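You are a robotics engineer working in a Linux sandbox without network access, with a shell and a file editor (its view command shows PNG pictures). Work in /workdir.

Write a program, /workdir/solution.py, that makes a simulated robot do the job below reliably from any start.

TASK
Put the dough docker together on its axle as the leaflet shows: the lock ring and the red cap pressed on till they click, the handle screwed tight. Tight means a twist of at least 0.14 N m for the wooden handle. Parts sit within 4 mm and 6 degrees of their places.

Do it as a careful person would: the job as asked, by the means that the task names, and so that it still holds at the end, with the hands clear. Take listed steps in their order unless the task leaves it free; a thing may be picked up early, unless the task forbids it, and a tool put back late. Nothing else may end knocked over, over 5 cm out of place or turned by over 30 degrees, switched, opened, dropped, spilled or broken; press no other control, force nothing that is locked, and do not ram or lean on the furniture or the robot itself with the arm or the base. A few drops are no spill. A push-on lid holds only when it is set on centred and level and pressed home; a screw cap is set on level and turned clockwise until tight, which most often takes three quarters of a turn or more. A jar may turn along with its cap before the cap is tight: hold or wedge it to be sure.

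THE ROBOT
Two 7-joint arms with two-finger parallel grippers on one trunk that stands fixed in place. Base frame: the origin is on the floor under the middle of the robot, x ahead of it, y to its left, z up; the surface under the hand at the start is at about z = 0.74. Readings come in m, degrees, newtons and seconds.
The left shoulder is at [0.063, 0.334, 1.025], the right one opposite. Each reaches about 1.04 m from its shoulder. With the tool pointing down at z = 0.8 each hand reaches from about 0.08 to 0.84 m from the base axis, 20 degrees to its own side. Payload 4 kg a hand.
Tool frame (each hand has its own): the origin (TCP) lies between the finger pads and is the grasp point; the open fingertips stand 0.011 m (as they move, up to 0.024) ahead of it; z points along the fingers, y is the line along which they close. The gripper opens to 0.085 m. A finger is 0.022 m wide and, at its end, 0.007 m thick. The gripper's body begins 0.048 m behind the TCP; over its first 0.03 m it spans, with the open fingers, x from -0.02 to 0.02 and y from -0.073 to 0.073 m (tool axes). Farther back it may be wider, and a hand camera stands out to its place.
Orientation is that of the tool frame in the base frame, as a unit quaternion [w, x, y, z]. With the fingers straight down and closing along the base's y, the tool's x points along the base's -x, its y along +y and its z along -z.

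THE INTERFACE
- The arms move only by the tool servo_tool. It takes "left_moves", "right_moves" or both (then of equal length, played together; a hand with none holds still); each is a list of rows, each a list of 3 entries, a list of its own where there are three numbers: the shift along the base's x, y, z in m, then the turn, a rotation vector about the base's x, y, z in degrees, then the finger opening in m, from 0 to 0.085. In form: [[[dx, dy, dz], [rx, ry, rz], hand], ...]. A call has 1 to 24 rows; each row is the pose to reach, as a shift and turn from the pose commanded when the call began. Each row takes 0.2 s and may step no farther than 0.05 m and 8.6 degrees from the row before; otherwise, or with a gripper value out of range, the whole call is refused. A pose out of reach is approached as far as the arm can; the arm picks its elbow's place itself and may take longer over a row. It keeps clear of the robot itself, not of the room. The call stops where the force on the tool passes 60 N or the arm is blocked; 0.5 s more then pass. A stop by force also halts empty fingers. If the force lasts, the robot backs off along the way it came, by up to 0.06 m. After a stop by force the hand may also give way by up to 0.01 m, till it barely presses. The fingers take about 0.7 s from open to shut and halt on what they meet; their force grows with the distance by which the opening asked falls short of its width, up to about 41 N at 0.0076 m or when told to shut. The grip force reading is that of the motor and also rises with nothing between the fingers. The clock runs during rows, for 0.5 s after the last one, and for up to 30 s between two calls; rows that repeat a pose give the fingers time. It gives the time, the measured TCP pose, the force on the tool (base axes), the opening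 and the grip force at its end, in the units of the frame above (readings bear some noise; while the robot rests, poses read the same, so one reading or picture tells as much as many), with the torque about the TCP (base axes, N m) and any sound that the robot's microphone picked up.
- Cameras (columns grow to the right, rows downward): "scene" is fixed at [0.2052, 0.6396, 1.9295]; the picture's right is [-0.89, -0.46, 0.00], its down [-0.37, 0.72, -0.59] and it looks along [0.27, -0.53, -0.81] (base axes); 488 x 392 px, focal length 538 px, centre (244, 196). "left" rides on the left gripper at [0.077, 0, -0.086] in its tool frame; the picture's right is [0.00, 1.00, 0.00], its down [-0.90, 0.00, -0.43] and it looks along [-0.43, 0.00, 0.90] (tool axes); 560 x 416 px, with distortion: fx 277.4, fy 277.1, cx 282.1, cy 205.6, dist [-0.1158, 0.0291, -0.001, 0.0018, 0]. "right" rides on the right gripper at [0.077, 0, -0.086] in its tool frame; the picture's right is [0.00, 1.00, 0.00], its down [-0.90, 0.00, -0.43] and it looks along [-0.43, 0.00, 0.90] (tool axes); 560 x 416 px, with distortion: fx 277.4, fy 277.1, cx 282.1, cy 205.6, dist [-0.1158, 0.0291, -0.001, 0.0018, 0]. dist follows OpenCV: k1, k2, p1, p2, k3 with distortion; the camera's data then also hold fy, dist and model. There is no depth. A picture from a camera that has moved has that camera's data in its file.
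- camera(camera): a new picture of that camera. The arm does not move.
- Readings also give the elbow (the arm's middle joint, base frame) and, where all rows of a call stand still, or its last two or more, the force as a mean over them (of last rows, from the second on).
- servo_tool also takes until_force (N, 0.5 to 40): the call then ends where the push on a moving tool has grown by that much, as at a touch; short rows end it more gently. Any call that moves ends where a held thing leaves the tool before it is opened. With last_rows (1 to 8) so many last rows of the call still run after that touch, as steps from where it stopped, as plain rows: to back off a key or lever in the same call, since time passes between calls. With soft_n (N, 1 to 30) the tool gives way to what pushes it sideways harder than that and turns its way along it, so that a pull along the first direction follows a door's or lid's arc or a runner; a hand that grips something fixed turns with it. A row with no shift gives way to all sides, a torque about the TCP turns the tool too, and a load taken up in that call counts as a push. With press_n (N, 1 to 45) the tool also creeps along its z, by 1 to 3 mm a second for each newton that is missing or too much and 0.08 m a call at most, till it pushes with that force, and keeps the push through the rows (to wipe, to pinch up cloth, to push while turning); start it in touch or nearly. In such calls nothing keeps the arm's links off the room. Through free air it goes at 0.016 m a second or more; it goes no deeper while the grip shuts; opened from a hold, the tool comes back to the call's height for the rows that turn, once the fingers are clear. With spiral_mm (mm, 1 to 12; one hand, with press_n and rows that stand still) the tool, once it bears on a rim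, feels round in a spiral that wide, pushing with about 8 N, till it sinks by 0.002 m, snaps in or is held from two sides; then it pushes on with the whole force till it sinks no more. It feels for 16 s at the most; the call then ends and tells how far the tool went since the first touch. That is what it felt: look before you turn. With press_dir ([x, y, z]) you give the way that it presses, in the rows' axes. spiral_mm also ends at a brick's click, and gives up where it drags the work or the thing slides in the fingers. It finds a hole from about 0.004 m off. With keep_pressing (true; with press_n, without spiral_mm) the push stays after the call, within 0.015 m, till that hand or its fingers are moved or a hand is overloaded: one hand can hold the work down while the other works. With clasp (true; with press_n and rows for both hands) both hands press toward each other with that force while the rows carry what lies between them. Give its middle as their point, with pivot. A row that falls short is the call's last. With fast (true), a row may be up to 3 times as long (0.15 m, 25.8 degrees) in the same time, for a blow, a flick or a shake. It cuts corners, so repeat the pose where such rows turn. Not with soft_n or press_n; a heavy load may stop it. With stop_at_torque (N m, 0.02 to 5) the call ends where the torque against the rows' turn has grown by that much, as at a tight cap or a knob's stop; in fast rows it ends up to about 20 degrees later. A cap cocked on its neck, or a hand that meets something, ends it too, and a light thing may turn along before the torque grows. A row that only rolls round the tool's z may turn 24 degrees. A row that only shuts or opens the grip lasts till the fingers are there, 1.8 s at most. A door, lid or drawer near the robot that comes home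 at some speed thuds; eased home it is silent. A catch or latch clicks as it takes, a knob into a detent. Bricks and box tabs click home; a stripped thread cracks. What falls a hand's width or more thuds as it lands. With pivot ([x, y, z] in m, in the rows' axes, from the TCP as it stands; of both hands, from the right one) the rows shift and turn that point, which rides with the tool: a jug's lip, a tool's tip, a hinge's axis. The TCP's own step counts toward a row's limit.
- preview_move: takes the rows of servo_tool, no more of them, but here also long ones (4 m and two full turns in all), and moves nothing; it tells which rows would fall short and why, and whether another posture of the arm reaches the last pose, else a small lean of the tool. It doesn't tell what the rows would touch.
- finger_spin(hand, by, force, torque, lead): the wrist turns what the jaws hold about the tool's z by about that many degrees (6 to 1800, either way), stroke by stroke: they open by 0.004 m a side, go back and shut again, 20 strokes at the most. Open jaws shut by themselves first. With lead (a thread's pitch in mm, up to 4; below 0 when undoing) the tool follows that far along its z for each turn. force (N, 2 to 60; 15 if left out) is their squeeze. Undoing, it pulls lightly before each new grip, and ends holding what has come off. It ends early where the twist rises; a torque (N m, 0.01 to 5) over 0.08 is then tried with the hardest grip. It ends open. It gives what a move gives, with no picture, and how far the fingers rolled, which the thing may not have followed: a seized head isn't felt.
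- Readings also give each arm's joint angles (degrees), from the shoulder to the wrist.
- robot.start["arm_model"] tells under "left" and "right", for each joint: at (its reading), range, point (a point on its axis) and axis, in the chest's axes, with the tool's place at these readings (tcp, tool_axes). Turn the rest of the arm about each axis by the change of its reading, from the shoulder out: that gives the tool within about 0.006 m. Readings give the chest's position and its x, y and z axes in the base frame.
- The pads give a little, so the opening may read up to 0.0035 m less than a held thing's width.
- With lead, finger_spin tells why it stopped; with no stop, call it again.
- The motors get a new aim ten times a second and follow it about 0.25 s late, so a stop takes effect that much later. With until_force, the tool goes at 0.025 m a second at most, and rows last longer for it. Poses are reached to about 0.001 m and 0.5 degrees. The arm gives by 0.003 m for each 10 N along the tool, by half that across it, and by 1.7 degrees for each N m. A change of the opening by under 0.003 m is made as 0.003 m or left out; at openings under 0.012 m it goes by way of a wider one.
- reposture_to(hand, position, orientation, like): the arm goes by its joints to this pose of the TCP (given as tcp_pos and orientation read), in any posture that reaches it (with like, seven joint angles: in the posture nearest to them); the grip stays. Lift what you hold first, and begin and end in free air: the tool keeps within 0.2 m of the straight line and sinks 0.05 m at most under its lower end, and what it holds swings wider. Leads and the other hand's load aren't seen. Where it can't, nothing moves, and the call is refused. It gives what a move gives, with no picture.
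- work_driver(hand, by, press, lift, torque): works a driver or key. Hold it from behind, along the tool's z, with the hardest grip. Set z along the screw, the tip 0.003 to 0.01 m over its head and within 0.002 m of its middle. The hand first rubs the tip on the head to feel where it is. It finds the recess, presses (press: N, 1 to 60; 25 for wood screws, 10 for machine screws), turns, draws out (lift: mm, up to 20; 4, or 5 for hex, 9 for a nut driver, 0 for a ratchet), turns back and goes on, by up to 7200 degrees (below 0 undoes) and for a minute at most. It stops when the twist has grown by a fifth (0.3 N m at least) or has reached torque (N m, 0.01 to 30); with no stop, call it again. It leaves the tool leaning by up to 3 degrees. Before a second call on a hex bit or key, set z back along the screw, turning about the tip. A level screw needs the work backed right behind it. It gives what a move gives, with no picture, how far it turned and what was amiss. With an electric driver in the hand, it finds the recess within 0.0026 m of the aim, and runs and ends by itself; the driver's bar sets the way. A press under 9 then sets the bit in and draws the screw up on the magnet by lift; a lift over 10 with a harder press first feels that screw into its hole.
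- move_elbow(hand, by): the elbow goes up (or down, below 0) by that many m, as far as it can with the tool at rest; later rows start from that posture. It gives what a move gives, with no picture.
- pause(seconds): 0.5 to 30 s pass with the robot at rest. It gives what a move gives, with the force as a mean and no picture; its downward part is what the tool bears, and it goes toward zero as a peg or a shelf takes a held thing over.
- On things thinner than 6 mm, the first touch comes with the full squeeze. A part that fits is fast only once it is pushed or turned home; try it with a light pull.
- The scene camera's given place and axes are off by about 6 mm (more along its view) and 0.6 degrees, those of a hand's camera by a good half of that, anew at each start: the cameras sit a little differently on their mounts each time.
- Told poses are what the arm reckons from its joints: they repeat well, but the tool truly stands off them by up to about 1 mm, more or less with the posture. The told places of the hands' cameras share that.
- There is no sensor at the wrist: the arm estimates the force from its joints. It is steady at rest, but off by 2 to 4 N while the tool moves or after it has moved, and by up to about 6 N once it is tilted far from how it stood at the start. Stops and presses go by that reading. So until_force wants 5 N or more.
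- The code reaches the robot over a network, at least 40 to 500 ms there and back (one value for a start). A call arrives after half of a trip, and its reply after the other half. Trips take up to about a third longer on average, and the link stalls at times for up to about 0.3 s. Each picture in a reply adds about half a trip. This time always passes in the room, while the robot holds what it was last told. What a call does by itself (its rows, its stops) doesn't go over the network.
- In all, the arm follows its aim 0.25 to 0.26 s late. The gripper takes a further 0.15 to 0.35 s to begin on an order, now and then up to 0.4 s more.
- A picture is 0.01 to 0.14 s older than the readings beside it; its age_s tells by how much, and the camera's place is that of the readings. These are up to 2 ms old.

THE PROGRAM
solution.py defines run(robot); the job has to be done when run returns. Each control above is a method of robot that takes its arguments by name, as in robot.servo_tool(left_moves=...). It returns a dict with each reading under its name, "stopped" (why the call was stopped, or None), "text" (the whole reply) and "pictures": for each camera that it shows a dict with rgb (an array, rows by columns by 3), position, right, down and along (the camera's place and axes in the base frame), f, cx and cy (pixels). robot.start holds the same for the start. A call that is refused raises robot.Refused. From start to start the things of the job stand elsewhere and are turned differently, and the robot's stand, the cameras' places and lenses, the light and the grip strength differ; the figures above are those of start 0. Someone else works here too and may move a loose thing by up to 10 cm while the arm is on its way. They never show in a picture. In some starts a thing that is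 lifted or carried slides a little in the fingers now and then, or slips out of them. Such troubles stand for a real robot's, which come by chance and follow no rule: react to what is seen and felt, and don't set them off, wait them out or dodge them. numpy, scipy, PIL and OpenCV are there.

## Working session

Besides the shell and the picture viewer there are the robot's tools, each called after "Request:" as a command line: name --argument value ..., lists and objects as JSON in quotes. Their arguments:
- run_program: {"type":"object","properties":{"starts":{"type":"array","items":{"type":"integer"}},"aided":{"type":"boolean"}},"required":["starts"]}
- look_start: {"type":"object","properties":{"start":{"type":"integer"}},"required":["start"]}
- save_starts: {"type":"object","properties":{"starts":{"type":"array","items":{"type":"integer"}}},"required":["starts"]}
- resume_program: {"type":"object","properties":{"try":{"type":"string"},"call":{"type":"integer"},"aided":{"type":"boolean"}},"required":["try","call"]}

Start 0 reads:
t: 0.0
left_tcp_pos: [0.3692, 0.072, 1.1351]
left_orientation: [0.0, 0.001, 1.0, 0.001]
left_force: [0.0, 0.0, 0.0]
left_moment: [0.0, 0.0, 0.0]
left_finger_gap: 0.0853
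left_grip_force: 0.0
left_joint angles: [37.4, 12.3, -3.1, 76.2, 0.7, 91.6, 139.7]
left_elbow: [0.134, 0.2801, 1.436]
right_tcp_pos: [0.4694, -0.2739, 1.0908]
right_orientation: [0.001, 0.0, 1.0, 0.0]
right_force: [0.0, 0.0, 0.0]
right_moment: [0.0, 0.0, 0.0]
right_finger_gap: 0.0853
right_grip_force: 0.1
right_joint angles: [-37.8, 31.4, -78.2, 80.8, 30.8, 91.7, 142.6]
right_elbow: [0.2231, -0.4699, 1.3869]
chest position: [-0.0001, 0.0001, 1.0248]
chest axes: [[1.0, 0.0001, 0.0], [-0.0001, 1.0, 0.0], [0.0, 0.0, 1.0]]
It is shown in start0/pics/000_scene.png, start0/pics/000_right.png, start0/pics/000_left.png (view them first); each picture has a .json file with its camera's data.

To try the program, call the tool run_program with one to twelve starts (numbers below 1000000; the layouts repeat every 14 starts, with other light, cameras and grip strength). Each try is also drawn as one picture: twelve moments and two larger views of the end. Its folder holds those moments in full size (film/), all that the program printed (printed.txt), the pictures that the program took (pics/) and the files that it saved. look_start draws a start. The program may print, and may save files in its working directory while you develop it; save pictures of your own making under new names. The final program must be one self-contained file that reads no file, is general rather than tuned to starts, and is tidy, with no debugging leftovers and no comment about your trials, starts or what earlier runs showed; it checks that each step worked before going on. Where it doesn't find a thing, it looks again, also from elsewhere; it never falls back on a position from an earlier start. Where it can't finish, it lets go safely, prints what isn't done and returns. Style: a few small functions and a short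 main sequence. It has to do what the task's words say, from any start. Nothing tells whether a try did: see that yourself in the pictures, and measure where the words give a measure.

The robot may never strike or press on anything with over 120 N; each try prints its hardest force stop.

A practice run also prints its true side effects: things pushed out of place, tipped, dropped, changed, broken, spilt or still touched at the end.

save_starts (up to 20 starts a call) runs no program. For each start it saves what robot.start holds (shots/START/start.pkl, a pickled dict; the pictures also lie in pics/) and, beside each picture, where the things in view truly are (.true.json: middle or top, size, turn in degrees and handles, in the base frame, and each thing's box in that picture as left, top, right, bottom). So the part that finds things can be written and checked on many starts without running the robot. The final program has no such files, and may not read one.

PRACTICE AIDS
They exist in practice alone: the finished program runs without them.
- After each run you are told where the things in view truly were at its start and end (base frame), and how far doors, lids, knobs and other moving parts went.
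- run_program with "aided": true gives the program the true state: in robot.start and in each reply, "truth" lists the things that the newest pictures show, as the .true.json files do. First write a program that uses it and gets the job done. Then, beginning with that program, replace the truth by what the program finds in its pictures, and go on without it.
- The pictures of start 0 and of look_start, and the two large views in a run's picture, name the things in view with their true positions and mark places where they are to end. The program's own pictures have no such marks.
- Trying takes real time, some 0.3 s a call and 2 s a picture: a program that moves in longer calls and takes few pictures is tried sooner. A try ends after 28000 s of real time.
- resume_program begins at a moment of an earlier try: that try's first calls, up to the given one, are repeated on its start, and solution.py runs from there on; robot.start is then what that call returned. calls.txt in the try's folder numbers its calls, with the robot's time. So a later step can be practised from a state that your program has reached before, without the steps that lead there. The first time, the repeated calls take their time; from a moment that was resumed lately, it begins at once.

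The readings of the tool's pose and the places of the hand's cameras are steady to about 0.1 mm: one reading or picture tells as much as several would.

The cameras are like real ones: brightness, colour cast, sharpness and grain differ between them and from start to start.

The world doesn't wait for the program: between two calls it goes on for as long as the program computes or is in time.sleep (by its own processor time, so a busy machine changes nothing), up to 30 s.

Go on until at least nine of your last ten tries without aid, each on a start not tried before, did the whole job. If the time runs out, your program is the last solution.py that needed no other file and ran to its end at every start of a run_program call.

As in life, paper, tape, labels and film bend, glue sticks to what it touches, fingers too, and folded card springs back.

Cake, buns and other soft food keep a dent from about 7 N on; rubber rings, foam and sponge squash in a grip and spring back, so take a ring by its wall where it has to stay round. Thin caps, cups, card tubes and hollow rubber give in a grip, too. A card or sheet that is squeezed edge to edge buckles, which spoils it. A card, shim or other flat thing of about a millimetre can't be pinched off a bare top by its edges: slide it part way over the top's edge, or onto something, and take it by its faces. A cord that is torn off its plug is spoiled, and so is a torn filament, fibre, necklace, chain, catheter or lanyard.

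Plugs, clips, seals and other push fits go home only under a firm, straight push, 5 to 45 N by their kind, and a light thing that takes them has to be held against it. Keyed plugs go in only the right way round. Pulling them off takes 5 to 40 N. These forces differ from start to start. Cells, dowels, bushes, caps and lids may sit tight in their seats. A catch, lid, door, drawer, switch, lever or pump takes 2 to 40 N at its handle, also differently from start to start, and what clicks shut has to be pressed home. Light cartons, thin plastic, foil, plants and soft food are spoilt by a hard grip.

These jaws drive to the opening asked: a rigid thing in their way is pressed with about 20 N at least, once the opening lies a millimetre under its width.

```bash
cd /workdir; ls -laR . | head -50; cat start0/pics/*.json; nproc; python3 -c "import cv2, scipy, numpy; print(cv2.__version__, scipy.__version__, numpy.__version__)"
```

```text
.:
total 16
drwxr-xr-x  4 agent agent 4096 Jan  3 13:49 .
drwxr-xr-x 22 root  root  4096 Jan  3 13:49 ..
drwxr-xr-x  2 agent agent 4096 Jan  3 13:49 pics
drwxr-xr-x  3 agent agent 4096 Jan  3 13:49 start0

./pics:
total 8
drwxr-xr-x 2 agent agent 4096 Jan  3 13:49 .
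drwxr-xr-x 4 agent agent 4096 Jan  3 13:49 ..

./start0:
total 12
drwxr-xr-x 3 agent agent 4096 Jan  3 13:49 .
drwxr-xr-x 4 agent agent 4096 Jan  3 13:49 ..
drwxr-xr-x 2 agent agent 4096 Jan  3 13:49 pics

./start0/pics:
total 968
drwxr-xr-x 2 agent agent   4096 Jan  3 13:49 .
drwxr-xr-x 3 agent agent   4096 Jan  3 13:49 ..
-rw-r--r-- 1 agent agent    272 Jan  1  1970 000_left.json
-rw-r--r-- 1 agent agent 343257 Jan  1  1970 000_left.png
-rw-r--r-- 1 agent agent    272 Jan  1  1970 000_right.json
-rw-r--r-- 1 agent agent 318744 Jan  1  1970 000_right.png
-rw-r--r-- 1 agent agent    195 Jan  1  1970 000_scene.json
-rw-r--r-- 1 agent agent 306005 Jan  1  1970 000_scene.png
{"position": [0.2928, 0.0725, 1.2216], "right": [0.0013, 1.0, 0.002], "down": [0.9025, -0.0021, 0.4307], "along": [0.4307, 0.0013, -0.9025], "f": 277.4, "cx": 282.1, "cy": 205.6, "fy": 277.1, "dist": [-0.1158, 0.0291, -0.001, 0.0018, 0], "model": "radial", "age_s": 0.097}{"position": [0.3916, -0.2754, 1.1777], "right": [-0.0, 1.0, 0.0007], "down": [0.9021, -0.0002, 0.4314], "along": [0.4314, 0.0007, -0.9021], "f": 277.4, "cx": 282.1, "cy": 205.6, "fy": 277.1, "dist": [-0.1158, 0.0291, -0.001, 0.0018, 0], "model": "radial", "age_s": 0.105}{"position": [0.2052, 0.6396, 1.9295], "right": [-0.89, -0.456, 0.0], "down": [-0.3674, 0.717, -0.5924], "along": [0.2701, -0.5272, -0.8057], "f": 538.5, "cx": 244.0, "cy": 196.0, "age_s": 0.078}2
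4.12.0 1.16.1 2.3.5
```

View /workdir/start0/pics/000_scene.png

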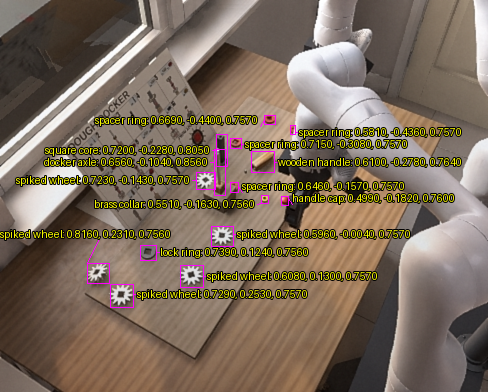

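View /workdir/start0/pics/000_right.png

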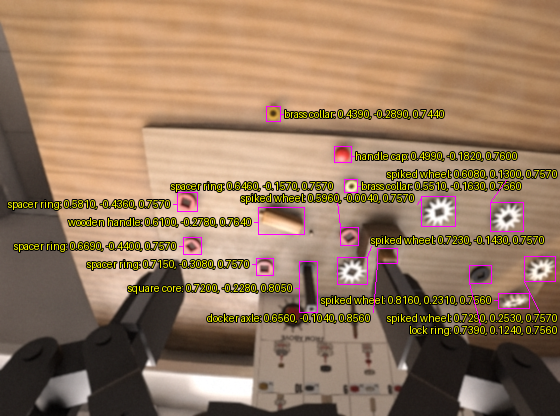

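View /workdir/start0/pics/000_left.png

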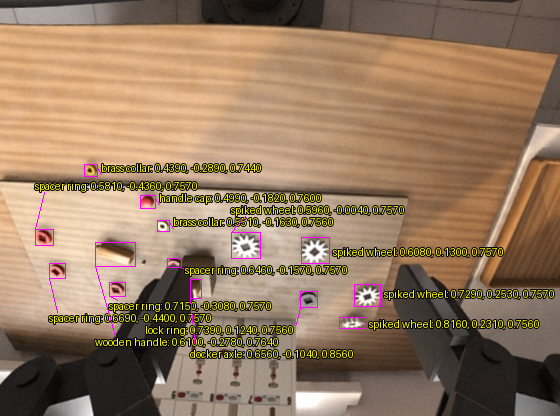

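Request:
save_starts --starts '[0,1,2,3,4,5,6,7,8,9,10,11,12,13,14,15,16,17,18,19]'

```text
shots/0: start.pkl, pics/000_scene.true.json, pics/000_right.true.json, pics/000_left.true.json
shots/1: start.pkl, pics/000_scene.true.json, pics/000_right.true.json, pics/000_left.true.json
shots/2: start.pkl, pics/000_scene.true.json, pics/000_right.true.json, pics/000_left.true.json
shots/3: start.pkl, pics/000_scene.true.json, pics/000_right.true.json, pics/000_left.true.json
shots/4: start.pkl, pics/000_scene.true.json, pics/000_right.true.json, pics/000_left.true.json
shots/5: start.pkl, pics/000_scene.true.json, pics/000_right.true.json, pics/000_left.true.json
shots/6: start.pkl, pics/000_scene.true.json, pics/000_right.true.json, pics/000_left.true.json
shots/7: start.pkl, pics/000_scene.true.json, pics/000_right.true.json, pics/000_left.true.json
shots/8: start.pkl, pics/000_scene.true.json, pics/000_right.true.json, pics/000_left.true.json
shots/9: start.pkl, pics/000_scene.true.json, pics/000_right.true.json, pics/000_left.true.json
shots/10: start.pkl, pics/000_scene.true.json, pics/000_right.true.json, pics/000_left.true.json
shots/11: start.pkl, pics/000_scene.true.json, pics/000_right.true.json, pics/000_left.true.json
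shots/12: start.pkl, pics/000_scene.true.json, pics/000_right.true.json, pics/000_left.true.json
shots/13: start.pkl, pics/000_scene.true.json, pics/000_right.true.json, pics/000_left.true.json
shots/14: start.pkl, pics/000_scene.true.json, pics/000_right.true.json, pics/000_left.true.json
shots/15: start.pkl, pics/000_scene.true.json, pics/000_right.true.json, pics/000_left.true.json
shots/16: start.pkl, pics/000_scene.true.json, pics/000_right.true.json, pics/000_left.true.json
shots/17: start.pkl, pics/000_scene.true.json, pics/000_right.true.json, pics/000_left.true.json
shots/18: start.pkl, pics/000_scene.true.json, pics/000_right.true.json, pics/000_left.true.json
shots/19: start.pkl, pics/000_scene.true.json, pics/000_right.true.json, pics/000_left.true.json
```

```bash
cd /workdir; ls -R shots/0; cat shots/0/pics/000_scene.true.json; echo; python3 -c "
import pickle
d=pickle.load(open('shots/0/start.pkl','rb'))
for k,v in d.items():
    if k=='pictures':
        for c,p in v.items(): print(c,{a:(b if a!='rgb' else b.shape) for a,b in p.items()})
    else: print(k,repr(v))
"
```

```text
shots/0:
pics
start.pkl

shots/0/pics:
000_left.json
000_left.png
000_left.true.json
000_right.json
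000_right.png
000_right.true.json
000_scene.json
000_scene.png
000_scene.true.json
{"time_s": 0.0, "things": [{"name": "brass collar", "centre": [0.439, -0.289, 0.744], "size": [0.02, 0.019, 0.008], "yaw": -52.0, "tilt": 180, "foot_top_z": [0.74, 0.748]}, {"name": "brass collar", "centre": [0.551, -0.163, 0.756], "size": [0.02, 0.019, 0.008], "yaw": -151.0, "tilt": 0, "foot_top_z": [0.752, 0.76], "box": [261, 195, 268, 203]}, {"name": "square core", "centre": [0.72, -0.228, 0.805], "size": [0.032, 0.03, 0.105], "yaw": -93.0, "tilt": 0, "foot_top_z": [0.752, 0.857], "box": [216, 134, 227, 166]}, {"name": "spiked wheel", "centre": [0.723, -0.143, 0.757], "size": [0.056, 0.056, 0.01], "yaw": -23.0, "tilt": 0, "foot_top_z": [0.752, 0.762], "box": [196, 172, 215, 189]}, {"name": "spacer ring", "centre": [0.715, -0.308, 0.757], "size": [0.032, 0.032, 0.01], "yaw": -93.0, "tilt": 0, "foot_top_z": [0.752, 0.762], "box": [230, 138, 241, 148]}, {"name": "spiked wheel", "centre": [0.816, 0.231, 0.756], "size": [0.056, 0.056, 0.01], "yaw": 10.0, "tilt": 25, "foot_top_z": [0.738, 0.775], "box": [87, 263, 109, 283]}, {"name": "spacer ring", "centre": [0.581, -0.436, 0.757], "size": [0.032, 0.032, 0.01], "yaw": 67.0, "tilt": 0, "foot_top_z": [0.752, 0.762], "box": [290, 125, 295, 134]}, {"name": "spiked wheel", "centre": [0.729, 0.253, 0.757], "size": [0.056, 0.056, 0.01], "yaw": 114.0, "tilt": 0, "foot_top_z": [0.752, 0.762], "box": [110, 284, 133, 307]}, {"name": "spacer ring", "centre": [0.646, -0.157, 0.757], "size": [0.032, 0.032, 0.01], "yaw": 39.0, "tilt": 0, "foot_top_z": [0.752, 0.762], "box": [230, 182, 238, 192]}, {"name": "spiked wheel", "centre": [0.596, -0.004, 0.757], "size": [0.056, 0.056, 0.01], "yaw": 21.0, "tilt": 0, "foot_top_z": [0.752, 0.762], "box": [211, 226, 233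, 246]}, {"name": "spacer ring", "centre": [0.669, -0.44, 0.757], "size": [0.032, 0.032, 0.01], "yaw": -146.0, "tilt": 0, "foot_top_z": [0.752, 0.762], "box": [264, 115, 275, 124]}, {"name": "spiked wheel", "centre": [0.608, 0.13, 0.757], "size": [0.056, 0.056, 0.01], "yaw": -134.0, "tilt": 0, "foot_top_z": [0.752, 0.762], "box": [180, 265, 203, 287]}, {"name": "lock ring", "centre": [0.739, 0.124, 0.756], "size": [0.039, 0.039, 0.009], "yaw": 21.0, "tilt": 0, "foot_top_z": [0.752, 0.761], "box": [140, 245, 156, 260]}, {"name": "wooden handle", "centre": [0.61, -0.278, 0.764], "size": [0.025, 0.025, 0.077], "yaw": -111.0, "tilt": 91, "foot_top_z": [0.751, 0.777], "box": [251, 151, 274, 172]}, {"name": "handle cap", "centre": [0.499, -0.182, 0.76], "size": [0.022, 0.022, 0.017], "yaw": -86.0, "tilt": 0, "foot_top_z": [0.752, 0.769], "box": [281, 196, 288, 205]}, {"name": "docker axle", "centre": [0.656, -0.104, 0.856], "size": [0.024, 0.024, 0.209], "yaw": -93.0, "tilt": 0, "foot_top_z": [0.752, 0.961], "box": [214, 149, 225, 195]}]}
stopped None
text 't: 0.0\nleft_tcp_pos: [0.3692, 0.072, 1.1351]\nleft_orientation: [0.0, 0.001, 1.0, 0.001]\nleft_force: [0.0, 0.0, 0.0]\nleft_moment: [0.0, 0.0, 0.0]\nleft_finger_gap: 0.0853\nleft_grip_force: 0.0\nleft_joint angles: [37.4, 12.3, -3.1, 76.2, 0.7, 91.6, 139.7]\nleft_elbow: [0.134, 0.2801, 1.436]\nright_tcp_pos: [0.4694, -0.2739, 1.0908]\nright_orientation: [0.001, 0.0, 1.0, 0.0]\nright_force: [0.0, 0.0, 0.0]\nright_moment: [0.0, 0.0, 0.0]\nright_finger_gap: 0.0853\nright_grip_force: 0.1\nright_joint angles: [-37.8, 31.4, -78.2, 80.8, 30.8, 91.7, 142.6]\nright_elbow: [0.2231, -0.4699, 1.3869]\nchest position: [-0.0001, 0.0001, 1.0248]\nchest axes: [[1.0, 0.0001, 0.0], [-0.0001, 1.0, 0.0], [0.0, 0.0, 1.0]]'
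t 0.0
left_tcp_pos [0.3692, 0.072, 1.1351]
left_orientation [0.0, 0.001, 1.0, 0.001]
left_force [0.0, 0.0, 0.0]
left_moment [0.0, 0.0, 0.0]
left_finger_gap 0.0853
left_grip_force 0.0
left_joint angles [37.4, 12.3, -3.1, 76.2, 0.7, 91.6, 139.7]
left_elbow [0.134, 0.2801, 1.436]
right_tcp_pos [0.4694, -0.2739, 1.0908]
right_orientation [0.001, 0.0, 1.0, 0.0]
right_force [0.0, 0.0, 0.0]
right_moment [0.0, 0.0, 0.0]
right_finger_gap 0.0853
right_grip_force 0.1
right_joint angles [-37.8, 31.4, -78.2, 80.8, 30.8, 91.7, 142.6]
right_elbow [0.2231, -0.4699, 1.3869]
chest position [-0.0001, 0.0001, 1.0248]
chest axes [[1.0, 0.0001, 0.0], [-0.0001, 1.0, 0.0], [0.0, 0.0, 1.0]]
scene {'position': array([0.2052, 0.6396, 1.9295]), 'right': array([-0.89 , -0.456,  0.   ]), 'down': array([-0.3674,  0.717 , -0.5924]), 'along': array([ 0.2701, -0.5272, -0.8057]), 'f': 538.5, 'cx': 244.0, 'cy': 196.0, 'age_s': 0.078, 'rgb': (392, 488, 3)}
right {'position': array([ 0.3916, -0.2754,  1.1777]), 'right': array([-0.e+00,  1.e+00,  7.e-04]), 'down': array([ 9.021e-01, -2.000e-04,  4.314e-01]), 'along': array([ 4.314e-01,  7.000e-04, -9.021e-01]), 'f': 277.4, 'cx': 282.1, 'cy': 205.6, 'fy': 277.1, 'dist': array([-0.1158,  0.0291, -0.001 ,  0.0018,  0.    ]), 'model': 'radial', 'age_s': 0.105, 'rgb': (416, 560, 3)}
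left {'position': array([0.2928, 0.0725, 1.2216]), 'right': array([0.0013, 1.    , 0.002 ]), 'down': array([ 0.9025, -0.0021,  0.4307]), 'along': array([ 0.4307,  0.0013, -0.9025]), 'f': 277.4, 'cx': 282.1, 'cy': 205.6, 'fy': 277.1, 'dist': array([-0.1158,  0.0291, -0.001 ,  0.0018,  0.    ]), 'model': 'radial', 'age_s': 0.097, 'rgb': (416, 560, 3)}
arm_model {'left': {'at': [37.4, 12.27, -3.05, 76.21, 0.74, 91.58, 139.69], 'range': [[-175.0, 175.0], [-126.0, 126.0], [-175.0, 175.0], [2.0, 145.0], [-175.0, 175.0], [-117.0, 117.0], [-175.0, 175.0]], 'point': [[0.06, 0.33, -0.1284], [0.0633, 0.3343, 0.0], [0.1027, 0.3122, 0.2056], [0.134, 0.2802, 0.4112], [0.2886, 0.1404, 0.4169], [0.3692, 0.0716, 0.4197], [0.3692, 0.0718, 0.2523]], 'axis': [[0.0, 0.0, -1.0], [0.6074, 0.7944, 0.0], [0.1688, -0.1291, 0.9772], [0.6479, 0.7616, -0.0113], [0.7616, -0.6475, 0.0268], [0.6477, 0.7619, 0.0016], [0.0005, 0.0017, -1.0]], 'slides': [False, False, False, False, False, False, False], 'tcp': [0.3693, 0.072, 0.1102], 'tool_axes': [[-1.0, 0.0011, -0.0005], [0.0011, 1.0, 0.0017], [0.0005, 0.0017, -1.0]]}, 'right': {'at': [-37.81, 31.45, -78.21, 80.77, 30.76, 91.74, 142.64], 'range': [[-175.0, 175.0], [-126.0, 126.0], [-175.0, 175.0], [2.0, 145.0], [-175.0, 175.0], [-117.0, 117.0], [-175.0, 175.0]], 'point': [[0.06, -0.33, -0.1284], [0.0567, -0.3342, 0.0], [0.1395, -0.4066, 0.1795], [0.2228, -0.4695, 0.3622], [0.385, -0.3388, 0.3721], [0.469, -0.2744, 0.3754], [0.4691, -0.2742, 0.2079]], 'axis': [[0.0, 0.0, 1.0], [0.613, 0.7901, 0.0], [-0.4122, 0.3198, -0.8531], [-0.5345, 0.6734, 0.5107], [-0.7944, -0.6066, -0.0316], [-0.6069, 0.7948, -0.0005], [-0.0013, -0.0003, 1.0]], 'slides': [False, False, False, False, False, False, False], 'tcp': [0.4693, -0.2742, 0.0659], 'tool_axes': [[-1.0, -0.0001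, -0.0013], [-0.0001, 1.0, 0.0003], [0.0013, 0.0003, -1.0]]}}
```

```bash
cd /workdir; mkdir -p v; cat > up.py <<'E'
import sys,cv2,pickle,numpy as np
def up(a,k): return cv2.resize(a,None,fx=k,fy=k,interpolation=cv2.INTER_CUBIC)
for s in range(20):
    d=pickle.load(open(f'shots/{s}/start.pkl','rb'))
    for c,p in d['pictures'].items():
        cv2.imwrite(f'v/s{s}_{c}.png',up(p['rgb'][...,::-1].copy(),2.5))
ims=[]
for s in range(20):
    d=pickle.load(open(f'shots/{s}/start.pkl','rb'))
    ims.append(d['pictures']['scene']['rgb'][...,::-1])
    print(s,ims[-1].shape,d['pictures']['scene']['position'],d['left_tcp_pos'],d['right_tcp_pos'],d['chest position'])
for k in range(2):
    cv2.imwrite(f'v/scenes{k}.png',np.vstack([np.hstack([cv2.resize(i,(488,392)) for i in ims[k*9+r*3:k*9+r*3+3]]) for r in range(3)]))
E
python3 up.py
```

```text
0 (392, 488, 3) [0.2052 0.6396 1.9295] [0.3692, 0.072, 1.1351] [0.4694, -0.2739, 1.0908] [-0.0001, 0.0001, 1.0248]
1 (392, 488, 3) [0.2306 0.561  1.5364] [0.4464, 0.1079, 1.1169] [0.4914, -0.2321, 1.0381] [0.0001, 0.0001, 1.0249]
2 (392, 488, 3) [ 0.4134 -0.5301  1.5822] [0.4439, 0.3132, 1.1079] [0.451, -0.0885, 1.0607] [-0.0001, -0.0002, 1.0248]
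3 (392, 488, 3) [ 0.1538 -0.8031  1.7793] [0.414, 0.2001, 1.0755] [0.4392, -0.1367, 1.0714] [0.0002, 0.0, 1.0246]
4 (392, 488, 3) [0.2885 0.6636 1.5659] [0.4242, 0.178, 1.1166] [0.4234, -0.1783, 1.1022] [0.0, 0.0001, 1.0247]
5 (392, 488, 3) [ 0.3976 -0.6027  1.6312] [0.4501, 0.0941, 1.0752] [0.3941, -0.2371, 1.1115] [-0.0001, -0.0002, 1.0248]
6 (392, 488, 3) [0.126  0.6314 1.5037] [0.4422, 0.1251, 1.1228] [0.4023, -0.2228, 1.1376] [-0.0001, -0.0001, 1.0247]
7 (392, 488, 3) [ 0.2053 -0.6695  1.4977] [0.4219, 0.1817, 1.1007] [0.4865, -0.2428, 1.0758] [0.0, 0.0001, 1.0249]
8 (392, 488, 3) [ 0.121  -0.638   1.4656] [0.4211, 0.1861, 1.0996] [0.4366, -0.1432, 1.1223] [0.0, 0.0001, 1.0249]
9 (392, 488, 3) [0.3801 0.5359 1.6884] [0.4244, 0.1746, 1.1386] [0.4854, -0.2428, 1.0556] [0.0001, -0.0, 1.025]
10 (392, 488, 3) [ 0.4077 -0.6152  1.5005] [0.4692, 0.3984, 1.0849] [0.3752, -0.0386, 1.1257] [0.0001, -0.0001, 1.0247]
11 (392, 488, 3) [0.3098 0.5524 1.6105] [0.4078, 0.2123, 1.099] [0.5081, -0.1917, 1.0358] [-0.0002, 0.0, 1.0248]
12 (392, 488, 3) [0.1985 0.5204 1.4107] [0.3702, 0.066, 1.1436] [0.4642, -0.4223, 1.0995] [0.0002, 0.0001, 1.0249]
13 (392, 488, 3) [ 0.0693 -1.0202  1.6726] [0.4226, 0.1819, 1.1091] [0.395, -0.236, 1.1155] [0.0002, 0.0, 1.0248]
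14 (392, 488, 3) [0.15   0.9597 1.5504] [0.5386, 0.0728, 1.0646] [0.4592, -0.2895, 1.0501] [0.0001, -0.0001, 1.0249]
15 (392, 488, 3) [0.2214 0.7665 1.1505] [0.4401, 0.1332, 1.1137] [0.4891, -0.2376, 1.0617] [0.0, 0.0, 1.0247]
16 (392, 488, 3) [0.0594 0.9497 1.7719] [0.4547, 0.2975, 1.0562] [0.47, -0.5706, 1.1045] [-0.0001, 0.0002, 1.0246]
17 (392, 488, 3) [ 0.2689 -0.9734  1.6042] [0.423, 0.1802, 1.0885] [0.4311, -0.16, 1.0631] [0.0001, -0.0, 1.0247]
18 (392, 488, 3) [ 0.2199 -0.572   1.5061] [0.4218, 0.1823, 1.0642] [0.4173, -0.1936, 1.1168] [0.0002, -0.0, 1.0249]
19 (392, 488, 3) [0.3819 0.533  1.5349] [0.4495, 0.0967, 1.0524] [0.4693, -0.2744, 1.0542] [-0.0001, -0.0001, 1.0248]
```

View /workdir/v/s0_scene.png

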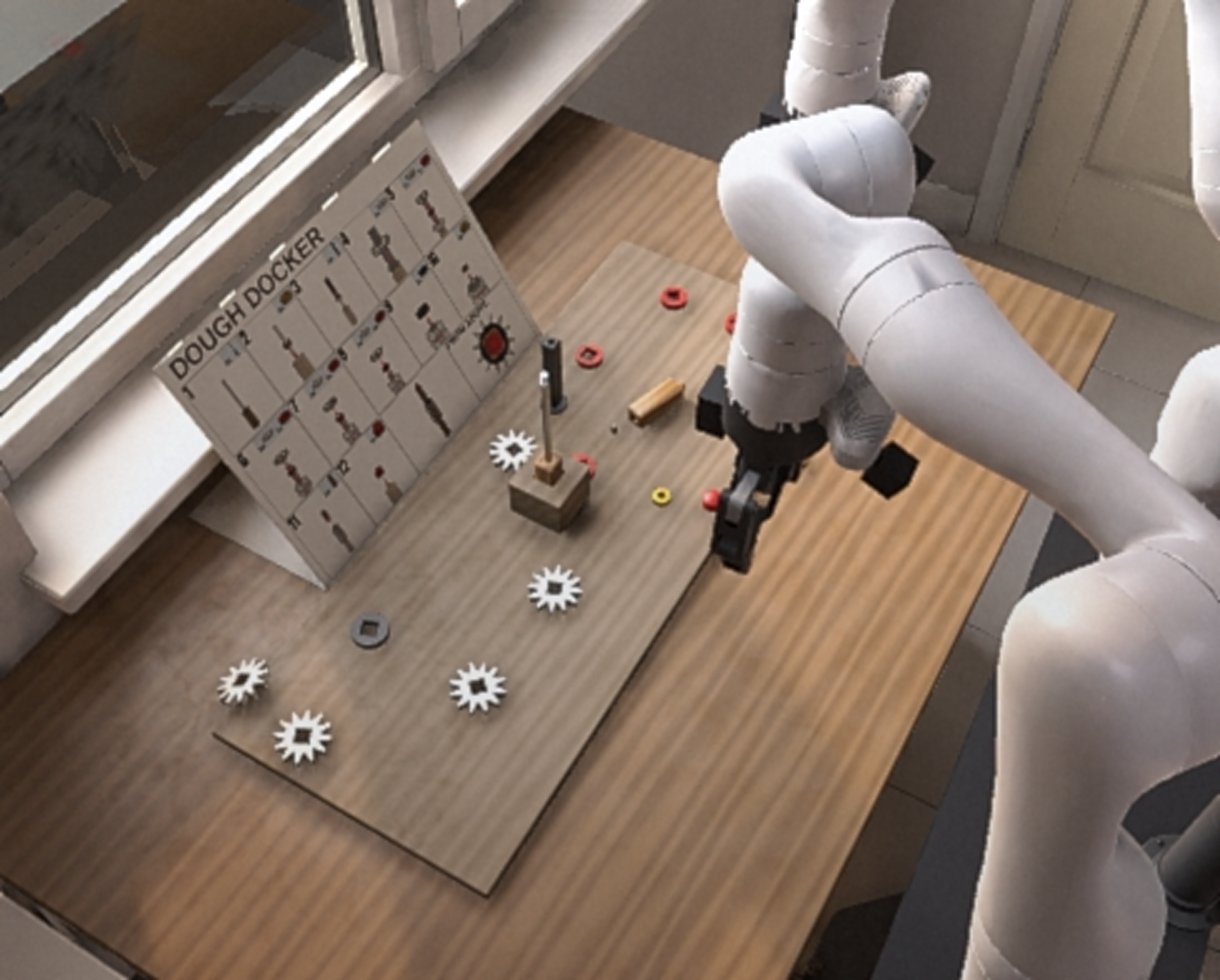

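View /workdir/v/s0_right.png

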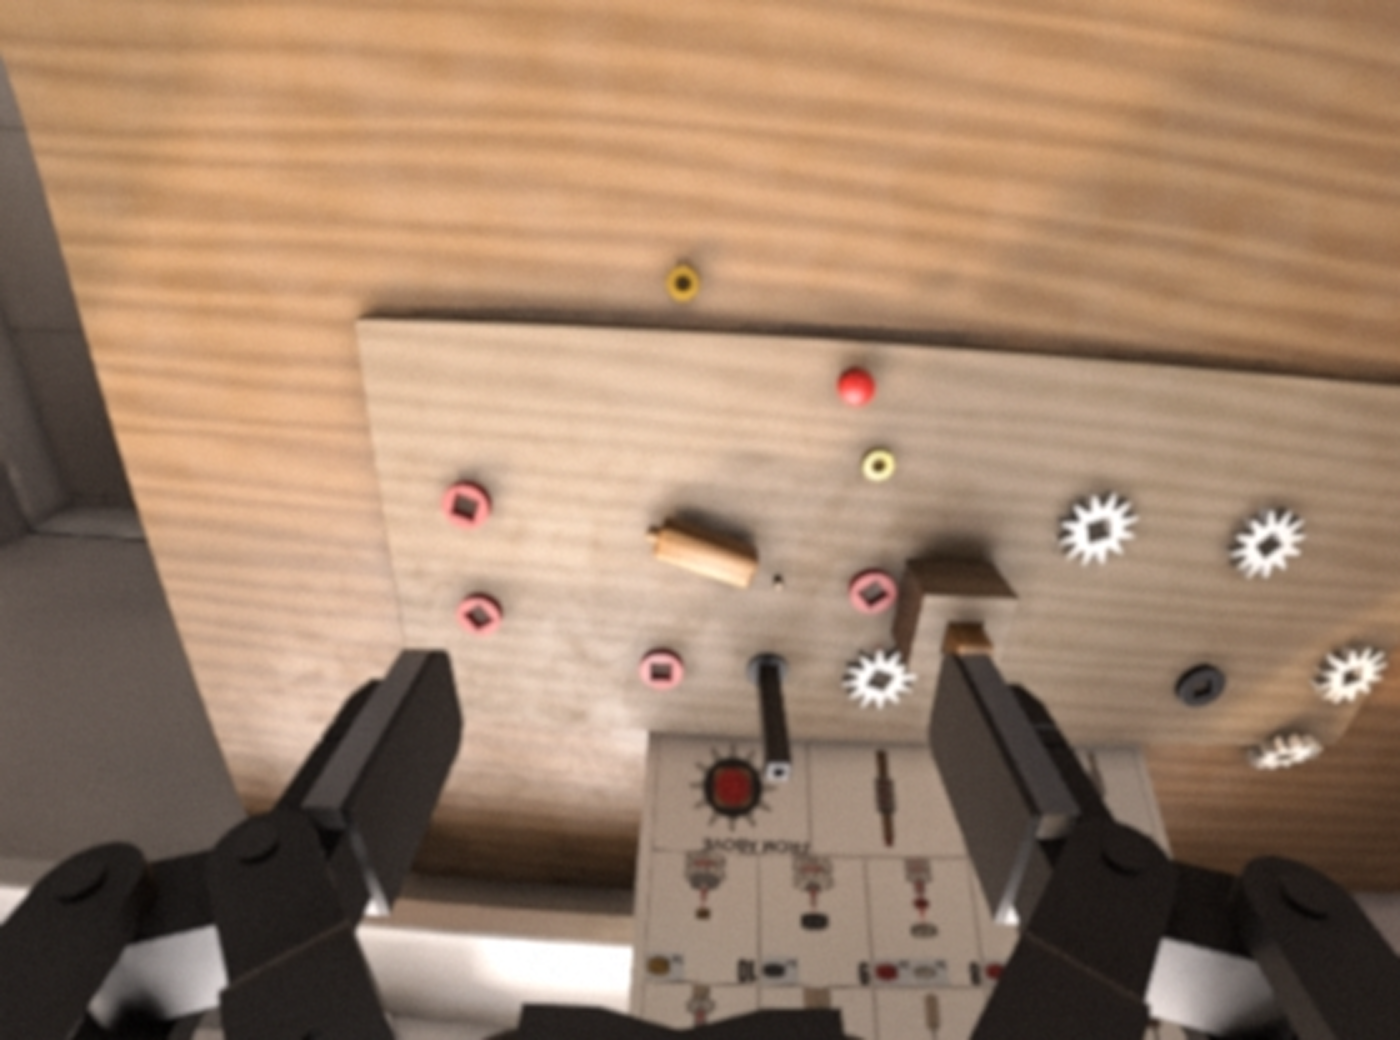

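View /workdir/v/scenes0.png

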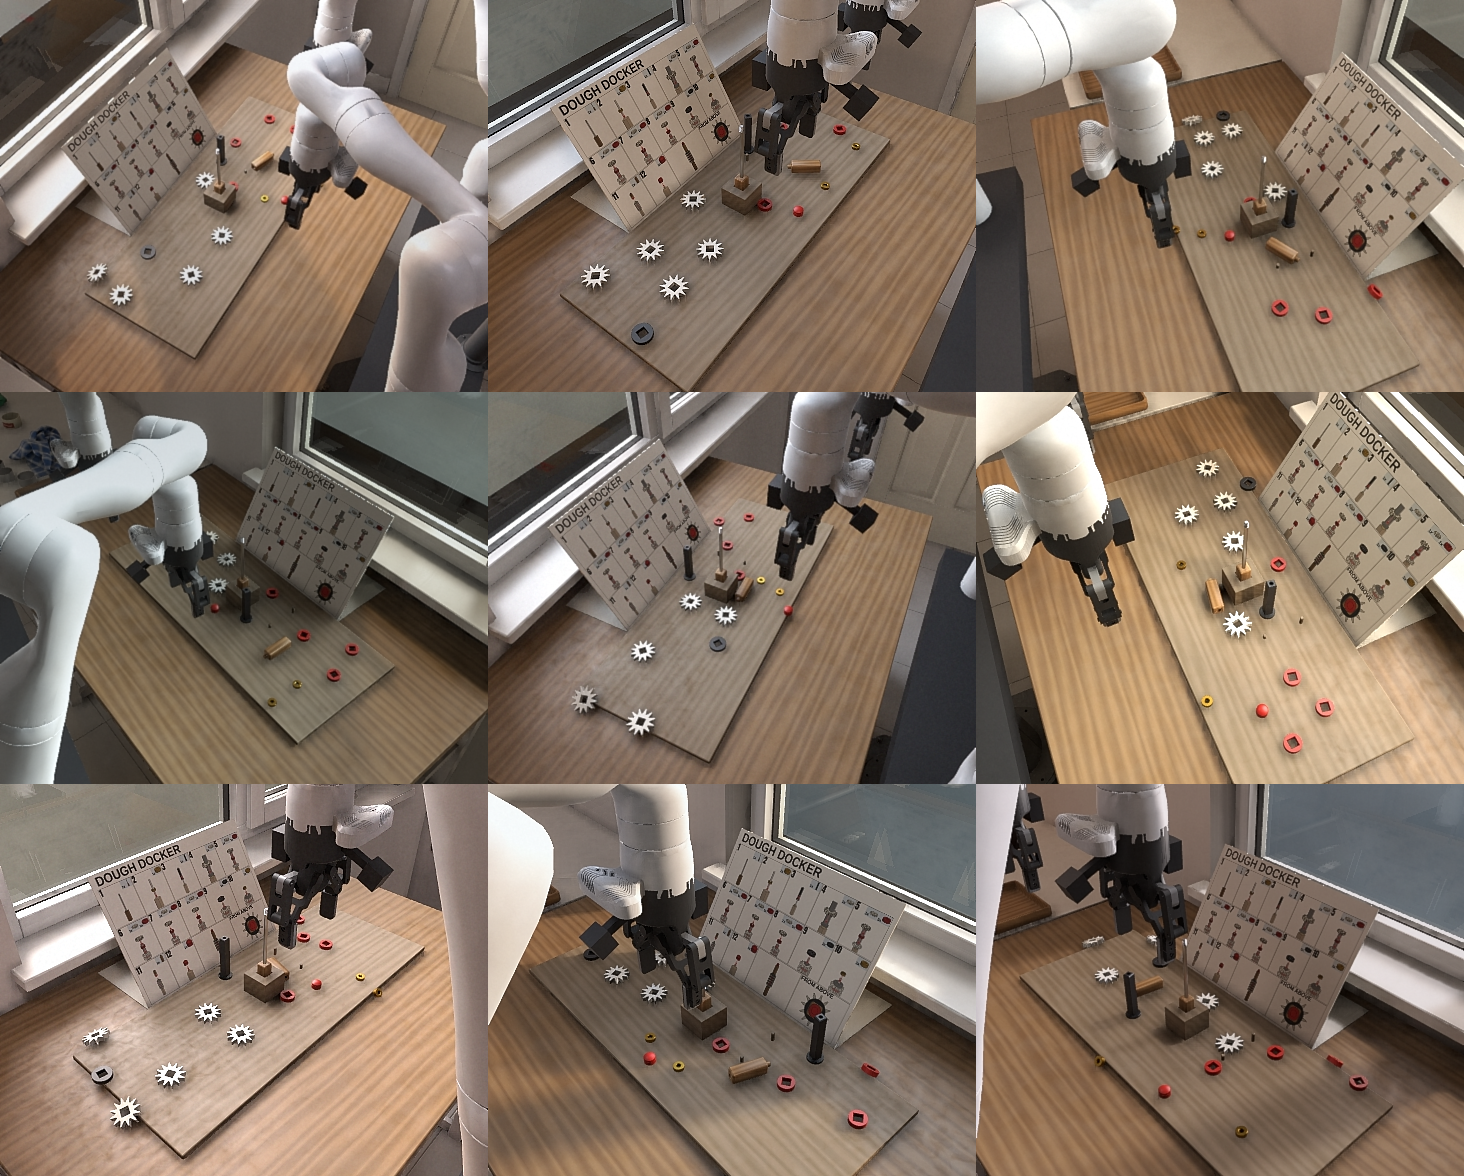

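```bash
cd /workdir; cat > tab.py <<'E'
import json,sys
for s in range(int(sys.argv[1]),int(sys.argv[2])):
    T={}
    for c in ['scene','left','right']:
        for t in json.load(open(f'shots/{s}/pics/000_{c}.true.json'))['things']:
            T[(t['name'],tuple(t['centre']))]=t
    print('--',s,len(T))
    print('; '.join(f"{t['name'].split()[-1][:6]} {t['centre'][0]:.3f},{t['centre'][1]:.3f},{t['centre'][2]:.3f} y{t['yaw']:.0f}"+(f" T{t['tilt']}" if t['tilt'] else '') for k,t in sorted(T.items())))
E
python3 tab.py 0 20
```

```text
-- 0 16
collar 0.439,-0.289,0.744 y-52 T180; collar 0.551,-0.163,0.756 y-151; axle 0.656,-0.104,0.856 y-93; cap 0.499,-0.182,0.760 y-86; ring 0.739,0.124,0.756 y21; ring 0.581,-0.436,0.757 y67; ring 0.646,-0.157,0.757 y39; ring 0.669,-0.440,0.757 y-146; ring 0.715,-0.308,0.757 y-93; wheel 0.596,-0.004,0.757 y21; wheel 0.608,0.130,0.757 y-134; wheel 0.723,-0.143,0.757 y-23; wheel 0.729,0.253,0.757 y114; wheel 0.816,0.231,0.756 y10 T25; core 0.720,-0.228,0.805 y-93; handle 0.610,-0.278,0.764 y-111 T91
-- 1 16
collar 0.502,-0.376,0.756 y-139; collar 0.503,-0.208,0.756 y-109; axle 0.639,-0.065,0.856 y-92; cap 0.516,-0.102,0.760 y-161; ring 0.604,0.304,0.756 y74; ring 0.565,-0.415,0.757 y-142; ring 0.587,-0.080,0.757 y-10; ring 0.661,-0.230,0.757 y-109; ring 0.694,-0.339,0.757 y-51; wheel 0.614,0.089,0.757 y125; wheel 0.617,0.200,0.757 y-93; wheel 0.713,0.157,0.757 y-92; wheel 0.727,-0.004,0.757 y-57; wheel 0.760,0.264,0.757 y127; core 0.723,-0.221,0.805 y-137; handle 0.572,-0.232,0.764 y34 T91
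-- 2 16
collar 0.505,0.119,0.756 y134; collar 0.558,0.090,0.756 y-39; axle 0.688,0.079,0.856 y-86; cap 0.614,0.063,0.760 y18; ring 0.731,0.472,0.756 y-153; ring 0.652,-0.134,0.757 y-161; ring 0.691,0.139,0.757 y103; ring 0.725,-0.174,0.757 y174; ring 0.848,-0.157,0.754 y-57 T40; wheel 0.639,0.275,0.757 y-50; wheel 0.643,0.483,0.755 y128 T22; wheel 0.652,0.394,0.757 y-157; wheel 0.733,0.402,0.757 y-86; wheel 0.759,0.156,0.757 y-115; core 0.754,0.062,0.805 y98; handle 0.707,-0.015,0.764 y-56 T91
-- 3 16
collar 0.571,-0.242,0.756 y88; collar 0.647,-0.232,0.756 y30; axle 0.686,0.069,0.856 y-82; cap 0.602,0.073,0.760 y2; ring 0.592,0.415,0.756 y79; ring 0.734,-0.256,0.757 y175; ring 0.745,-0.122,0.757 y-58; ring 0.762,0.043,0.757 y150; ring 0.818,-0.219,0.757 y56; wheel 0.587,0.291,0.757 y-92; wheel 0.653,0.143,0.757 y75; wheel 0.682,0.480,0.755 y-90 T21; wheel 0.726,0.223,0.757 y-80; wheel 0.731,0.338,0.757 y41; core 0.656,0.005,0.805 y-91; handle 0.660,-0.126,0.764 y-173 T91
-- 4 16
collar 0.519,-0.060,0.756 y-102; collar 0.579,-0.075,0.756 y108; axle 0.655,0.005,0.856 y-89; cap 0.476,-0.010,0.760 y100; ring 0.582,0.158,0.756 y58; ring 0.639,-0.064,0.757 y2; ring 0.722,-0.156,0.757 y14; ring 0.725,-0.302,0.757 y21; ring 0.796,-0.242,0.757 y-7; wheel 0.604,0.076,0.757 y-155; wheel 0.625,0.398,0.757 y11; wheel 0.703,0.077,0.757 y93; wheel 0.721,0.256,0.757 y-42; wheel 0.758,0.410,0.756 y107 T26; core 0.755,-0.003,0.805 y-84; handle 0.601,-0.015,0.764 y92 T91
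-- 5 16
collar 0.501,-0.299,0.756 y-146; collar 0.567,-0.003,0.756 y-89; axle 0.661,-0.105,0.856 y-89; cap 0.582,-0.356,0.760 y-7; ring 0.796,0.152,0.756 y-152; ring 0.605,-0.427,0.757 y2; ring 0.661,-0.321,0.757 y167; ring 0.687,-0.394,0.757 y168; ring 0.754,-0.085,0.757 y-164; wheel 0.615,-0.180,0.757 y-171; wheel 0.629,0.120,0.757 y-89; wheel 0.695,0.007,0.757 y-107; wheel 0.724,0.121,0.757 y-89; wheel 0.728,0.235,0.757 y-131; core 0.682,-0.176,0.805 y172; handle 0.599,-0.102,0.764 y79 T91
-- 6 16
collar 0.477,-0.243,0.750 y80 T49; collar 0.531,-0.258,0.756 y-161; axle 0.673,-0.084,0.856 y-93; cap 0.591,-0.169,0.760 y-96; ring 0.744,0.303,0.756 y166; ring 0.617,-0.097,0.757 y-108; ring 0.661,-0.314,0.757 y172; ring 0.722,-0.305,0.757 y21; ring 0.780,-0.364,0.757 y156; wheel 0.617,0.060,0.757 y-118; wheel 0.647,0.223,0.757 y-159; wheel 0.647,0.329,0.754 y153 T19; wheel 0.711,0.056,0.757 y-122; wheel 0.835,0.249,0.755 y63 T22; core 0.772,-0.067,0.805 y-177; handle 0.691,-0.152,0.764 y-19 T91
-- 7 16
collar 0.566,-0.125,0.756 y-177; collar 0.570,-0.031,0.756 y-133; axle 0.673,-0.069,0.856 y-90; cap 0.537,-0.076,0.760 y-12; ring 0.625,0.276,0.756 y-132; ring 0.657,-0.137,0.757 y-8; ring 0.682,-0.282,0.757 y125; ring 0.715,-0.413,0.757 y34; ring 0.819,-0.361,0.754 y108 T37; wheel 0.626,0.174,0.757 y25; wheel 0.650,0.068,0.757 y-150; wheel 0.738,0.156,0.757 y-90; wheel 0.748,0.028,0.757 y-58; wheel 0.772,0.263,0.757 y-56; core 0.768,-0.274,0.805 y167; handle 0.652,-0.222,0.764 y-19 T91
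-- 8 16
collar 0.448,0.068,0.750 y75 T48; collar 0.533,-0.234,0.756 y91; axle 0.636,0.035,0.856 y-90; cap 0.490,-0.082,0.760 y-169; ring 0.732,0.256,0.756 y-58; ring 0.594,-0.093,0.757 y-179; ring 0.710,-0.143,0.757 y3; ring 0.765,-0.296,0.757 y-119; ring 0.780,-0.231,0.755 y-101 T44; wheel 0.606,0.291,0.757 y-100; wheel 0.661,-0.065,0.757 y-63; wheel 0.661,0.446,0.753 y148 T18; wheel 0.711,0.064,0.757 y125; wheel 0.785,0.343,0.754 y109 T20; core 0.574,0.140,0.805 y107; handle 0.642,0.188,0.764 y171 T91
-- 9 16
collar 0.475,-0.188,0.756 y134; collar 0.508,0.092,0.756 y31; axle 0.655,-0.100,0.856 y-94; cap 0.503,-0.253,0.760 y-21; ring 0.772,0.297,0.755 y84 T36; ring 0.621,-0.436,0.757 y-125; ring 0.640,-0.266,0.757 y-152; ring 0.669,-0.210,0.757 y-102; ring 0.742,-0.453,0.757 y133; wheel 0.592,-0.058,0.757 y26; wheel 0.668,0.242,0.757 y-143; wheel 0.679,0.134,0.757 y85; wheel 0.682,0.048,0.757 y87; wheel 0.755,-0.030,0.757 y-96; core 0.748,-0.206,0.805 y-30; handle 0.679,-0.150,0.764 y169 T91
-- 10 15
collar 0.480,0.116,0.744 y-15 T180; collar 0.504,0.044,0.756 y4; cap 0.522,-0.096,0.760 y-109; ring 0.605,0.411,0.756 y173; ring 0.641,-0.102,0.757 y-77; ring 0.718,-0.266,0.757 y58; ring 0.743,0.090,0.757 y110; ring 0.751,-0.156,0.757 y170; wheel 0.610,0.239,0.757 y-167; wheel 0.689,0.423,0.757 y90; wheel 0.734,0.319,0.757 y-87; wheel 0.754,0.178,0.757 y-163; wheel 0.801,0.357,0.757 y-88; core 0.669,0.155,0.805 y75; handle 0.645,-0.024,0.764 y99 T91
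-- 11 16
collar 0.577,-0.005,0.756 y100; collar 0.617,-0.359,0.756 y53; axle 0.676,-0.037,0.856 y-84; cap 0.588,-0.058,0.760 y54; ring 0.737,0.374,0.755 y109 T38; ring 0.645,-0.203,0.757 y-122; ring 0.692,-0.354,0.757 y-90; ring 0.732,-0.183,0.757 y173; ring 0.776,-0.340,0.757 y63; wheel 0.596,0.311,0.757 y-29; wheel 0.600,0.077,0.757 y-172; wheel 0.671,0.202,0.757 y-114; wheel 0.750,0.044,0.757 y-82; wheel 0.787,0.268,0.756 y-32 T25; core 0.629,-0.120,0.805 y153; handle 0.681,0.027,0.764 y-179 T91
-- 12 15
collar 0.517,-0.185,0.756 y-142; collar 0.519,-0.419,0.756 y-173; cap 0.579,-0.146,0.760 y-92; ring 0.663,0.184,0.756 y72; ring 0.582,-0.449,0.757 y79; ring 0.600,-0.517,0.757 y-81; ring 0.740,-0.125,0.757 y-86; ring 0.750,-0.362,0.757 y168; wheel 0.662,-0.078,0.757 y-91; wheel 0.677,0.113,0.757 y177; wheel 0.775,0.060,0.757 y-99; wheel 0.789,-0.043,0.757 y-18; wheel 0.837,0.134,0.757 y-156; core 0.741,-0.246,0.805 y145; handle 0.695,-0.300,0.764 y52 T91
-- 13 16
collar 0.466,-0.047,0.756 y147; collar 0.485,-0.109,0.756 y-76; axle 0.638,-0.107,0.856 y-90; cap 0.553,-0.157,0.760 y-101; ring 0.679,0.289,0.756 y-18; ring 0.631,-0.456,0.757 y137; ring 0.639,-0.273,0.757 y112; ring 0.708,-0.330,0.757 y-60; ring 0.711,-0.111,0.757 y-68; wheel 0.569,0.093,0.757 y-44; wheel 0.595,0.302,0.754 y-133 T20; wheel 0.624,-0.041,0.757 y118; wheel 0.711,0.075,0.757 y-93; wheel 0.738,0.183,0.757 y146; core 0.604,-0.182,0.805 y106; handle 0.729,-0.277,0.764 y163 T91
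-- 14 16
collar 0.439,-0.289,0.744 y-52 T180; collar 0.551,-0.163,0.756 y-151; axle 0.656,-0.104,0.856 y-93; cap 0.499,-0.182,0.760 y-86; ring 0.739,0.124,0.756 y21; ring 0.581,-0.436,0.757 y67; ring 0.646,-0.157,0.757 y39; ring 0.669,-0.440,0.757 y-146; ring 0.715,-0.308,0.757 y-93; wheel 0.596,-0.004,0.757 y21; wheel 0.608,0.130,0.757 y-134; wheel 0.723,-0.143,0.757 y-23; wheel 0.729,0.253,0.757 y114; wheel 0.816,0.231,0.756 y10 T25; core 0.720,-0.228,0.805 y-93; handle 0.610,-0.278,0.764 y-111 T91
-- 15 16
collar 0.502,-0.376,0.756 y-139; collar 0.503,-0.208,0.756 y-109; axle 0.639,-0.065,0.856 y-92; cap 0.516,-0.102,0.760 y-161; ring 0.604,0.304,0.756 y74; ring 0.565,-0.415,0.757 y-142; ring 0.587,-0.080,0.757 y-10; ring 0.661,-0.230,0.757 y-109; ring 0.694,-0.339,0.757 y-51; wheel 0.614,0.089,0.757 y125; wheel 0.617,0.200,0.757 y-93; wheel 0.713,0.157,0.757 y-92; wheel 0.727,-0.004,0.757 y-57; wheel 0.760,0.264,0.757 y127; core 0.723,-0.221,0.805 y-137; handle 0.572,-0.232,0.764 y34 T91
-- 16 16
collar 0.505,0.119,0.756 y134; collar 0.558,0.090,0.756 y-39; axle 0.688,0.079,0.856 y-86; cap 0.614,0.063,0.760 y18; ring 0.731,0.472,0.756 y-153; ring 0.652,-0.134,0.757 y-161; ring 0.691,0.139,0.757 y103; ring 0.725,-0.174,0.757 y174; ring 0.848,-0.157,0.754 y-57 T40; wheel 0.639,0.275,0.757 y-50; wheel 0.643,0.483,0.755 y128 T22; wheel 0.652,0.394,0.757 y-157; wheel 0.733,0.402,0.757 y-86; wheel 0.759,0.156,0.757 y-115; core 0.754,0.062,0.805 y98; handle 0.707,-0.015,0.764 y-56 T91
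-- 17 16
collar 0.571,-0.242,0.756 y88; collar 0.647,-0.232,0.756 y30; axle 0.686,0.069,0.856 y-82; cap 0.602,0.073,0.760 y2; ring 0.592,0.415,0.756 y79; ring 0.734,-0.256,0.757 y175; ring 0.745,-0.122,0.757 y-58; ring 0.762,0.043,0.757 y150; ring 0.818,-0.219,0.757 y56; wheel 0.587,0.291,0.757 y-92; wheel 0.653,0.143,0.757 y75; wheel 0.682,0.480,0.755 y-90 T21; wheel 0.726,0.223,0.757 y-80; wheel 0.731,0.338,0.757 y41; core 0.656,0.005,0.805 y-91; handle 0.660,-0.126,0.764 y-173 T91
-- 18 16
collar 0.519,-0.060,0.756 y-102; collar 0.579,-0.075,0.756 y108; axle 0.655,0.005,0.856 y-89; cap 0.476,-0.010,0.760 y100; ring 0.582,0.158,0.756 y58; ring 0.639,-0.064,0.757 y2; ring 0.722,-0.156,0.757 y14; ring 0.725,-0.302,0.757 y21; ring 0.796,-0.242,0.757 y-7; wheel 0.604,0.076,0.757 y-155; wheel 0.625,0.398,0.757 y11; wheel 0.703,0.077,0.757 y93; wheel 0.721,0.256,0.757 y-42; wheel 0.758,0.410,0.756 y107 T26; core 0.755,-0.003,0.805 y-84; handle 0.601,-0.015,0.764 y92 T91
-- 19 16
collar 0.501,-0.299,0.756 y-146; collar 0.567,-0.003,0.756 y-89; axle 0.661,-0.105,0.856 y-89; cap 0.582,-0.356,0.760 y-7; ring 0.796,0.152,0.756 y-152; ring 0.605,-0.427,0.757 y2; ring 0.661,-0.321,0.757 y167; ring 0.687,-0.394,0.757 y168; ring 0.754,-0.085,0.757 y-164; wheel 0.615,-0.180,0.757 y-171; wheel 0.629,0.120,0.757 y-89; wheel 0.695,0.007,0.757 y-107; wheel 0.724,0.121,0.757 y-89; wheel 0.728,0.235,0.757 y-131; core 0.682,-0.176,0.805 y172; handle 0.599,-0.102,0.764 y79 T91
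```

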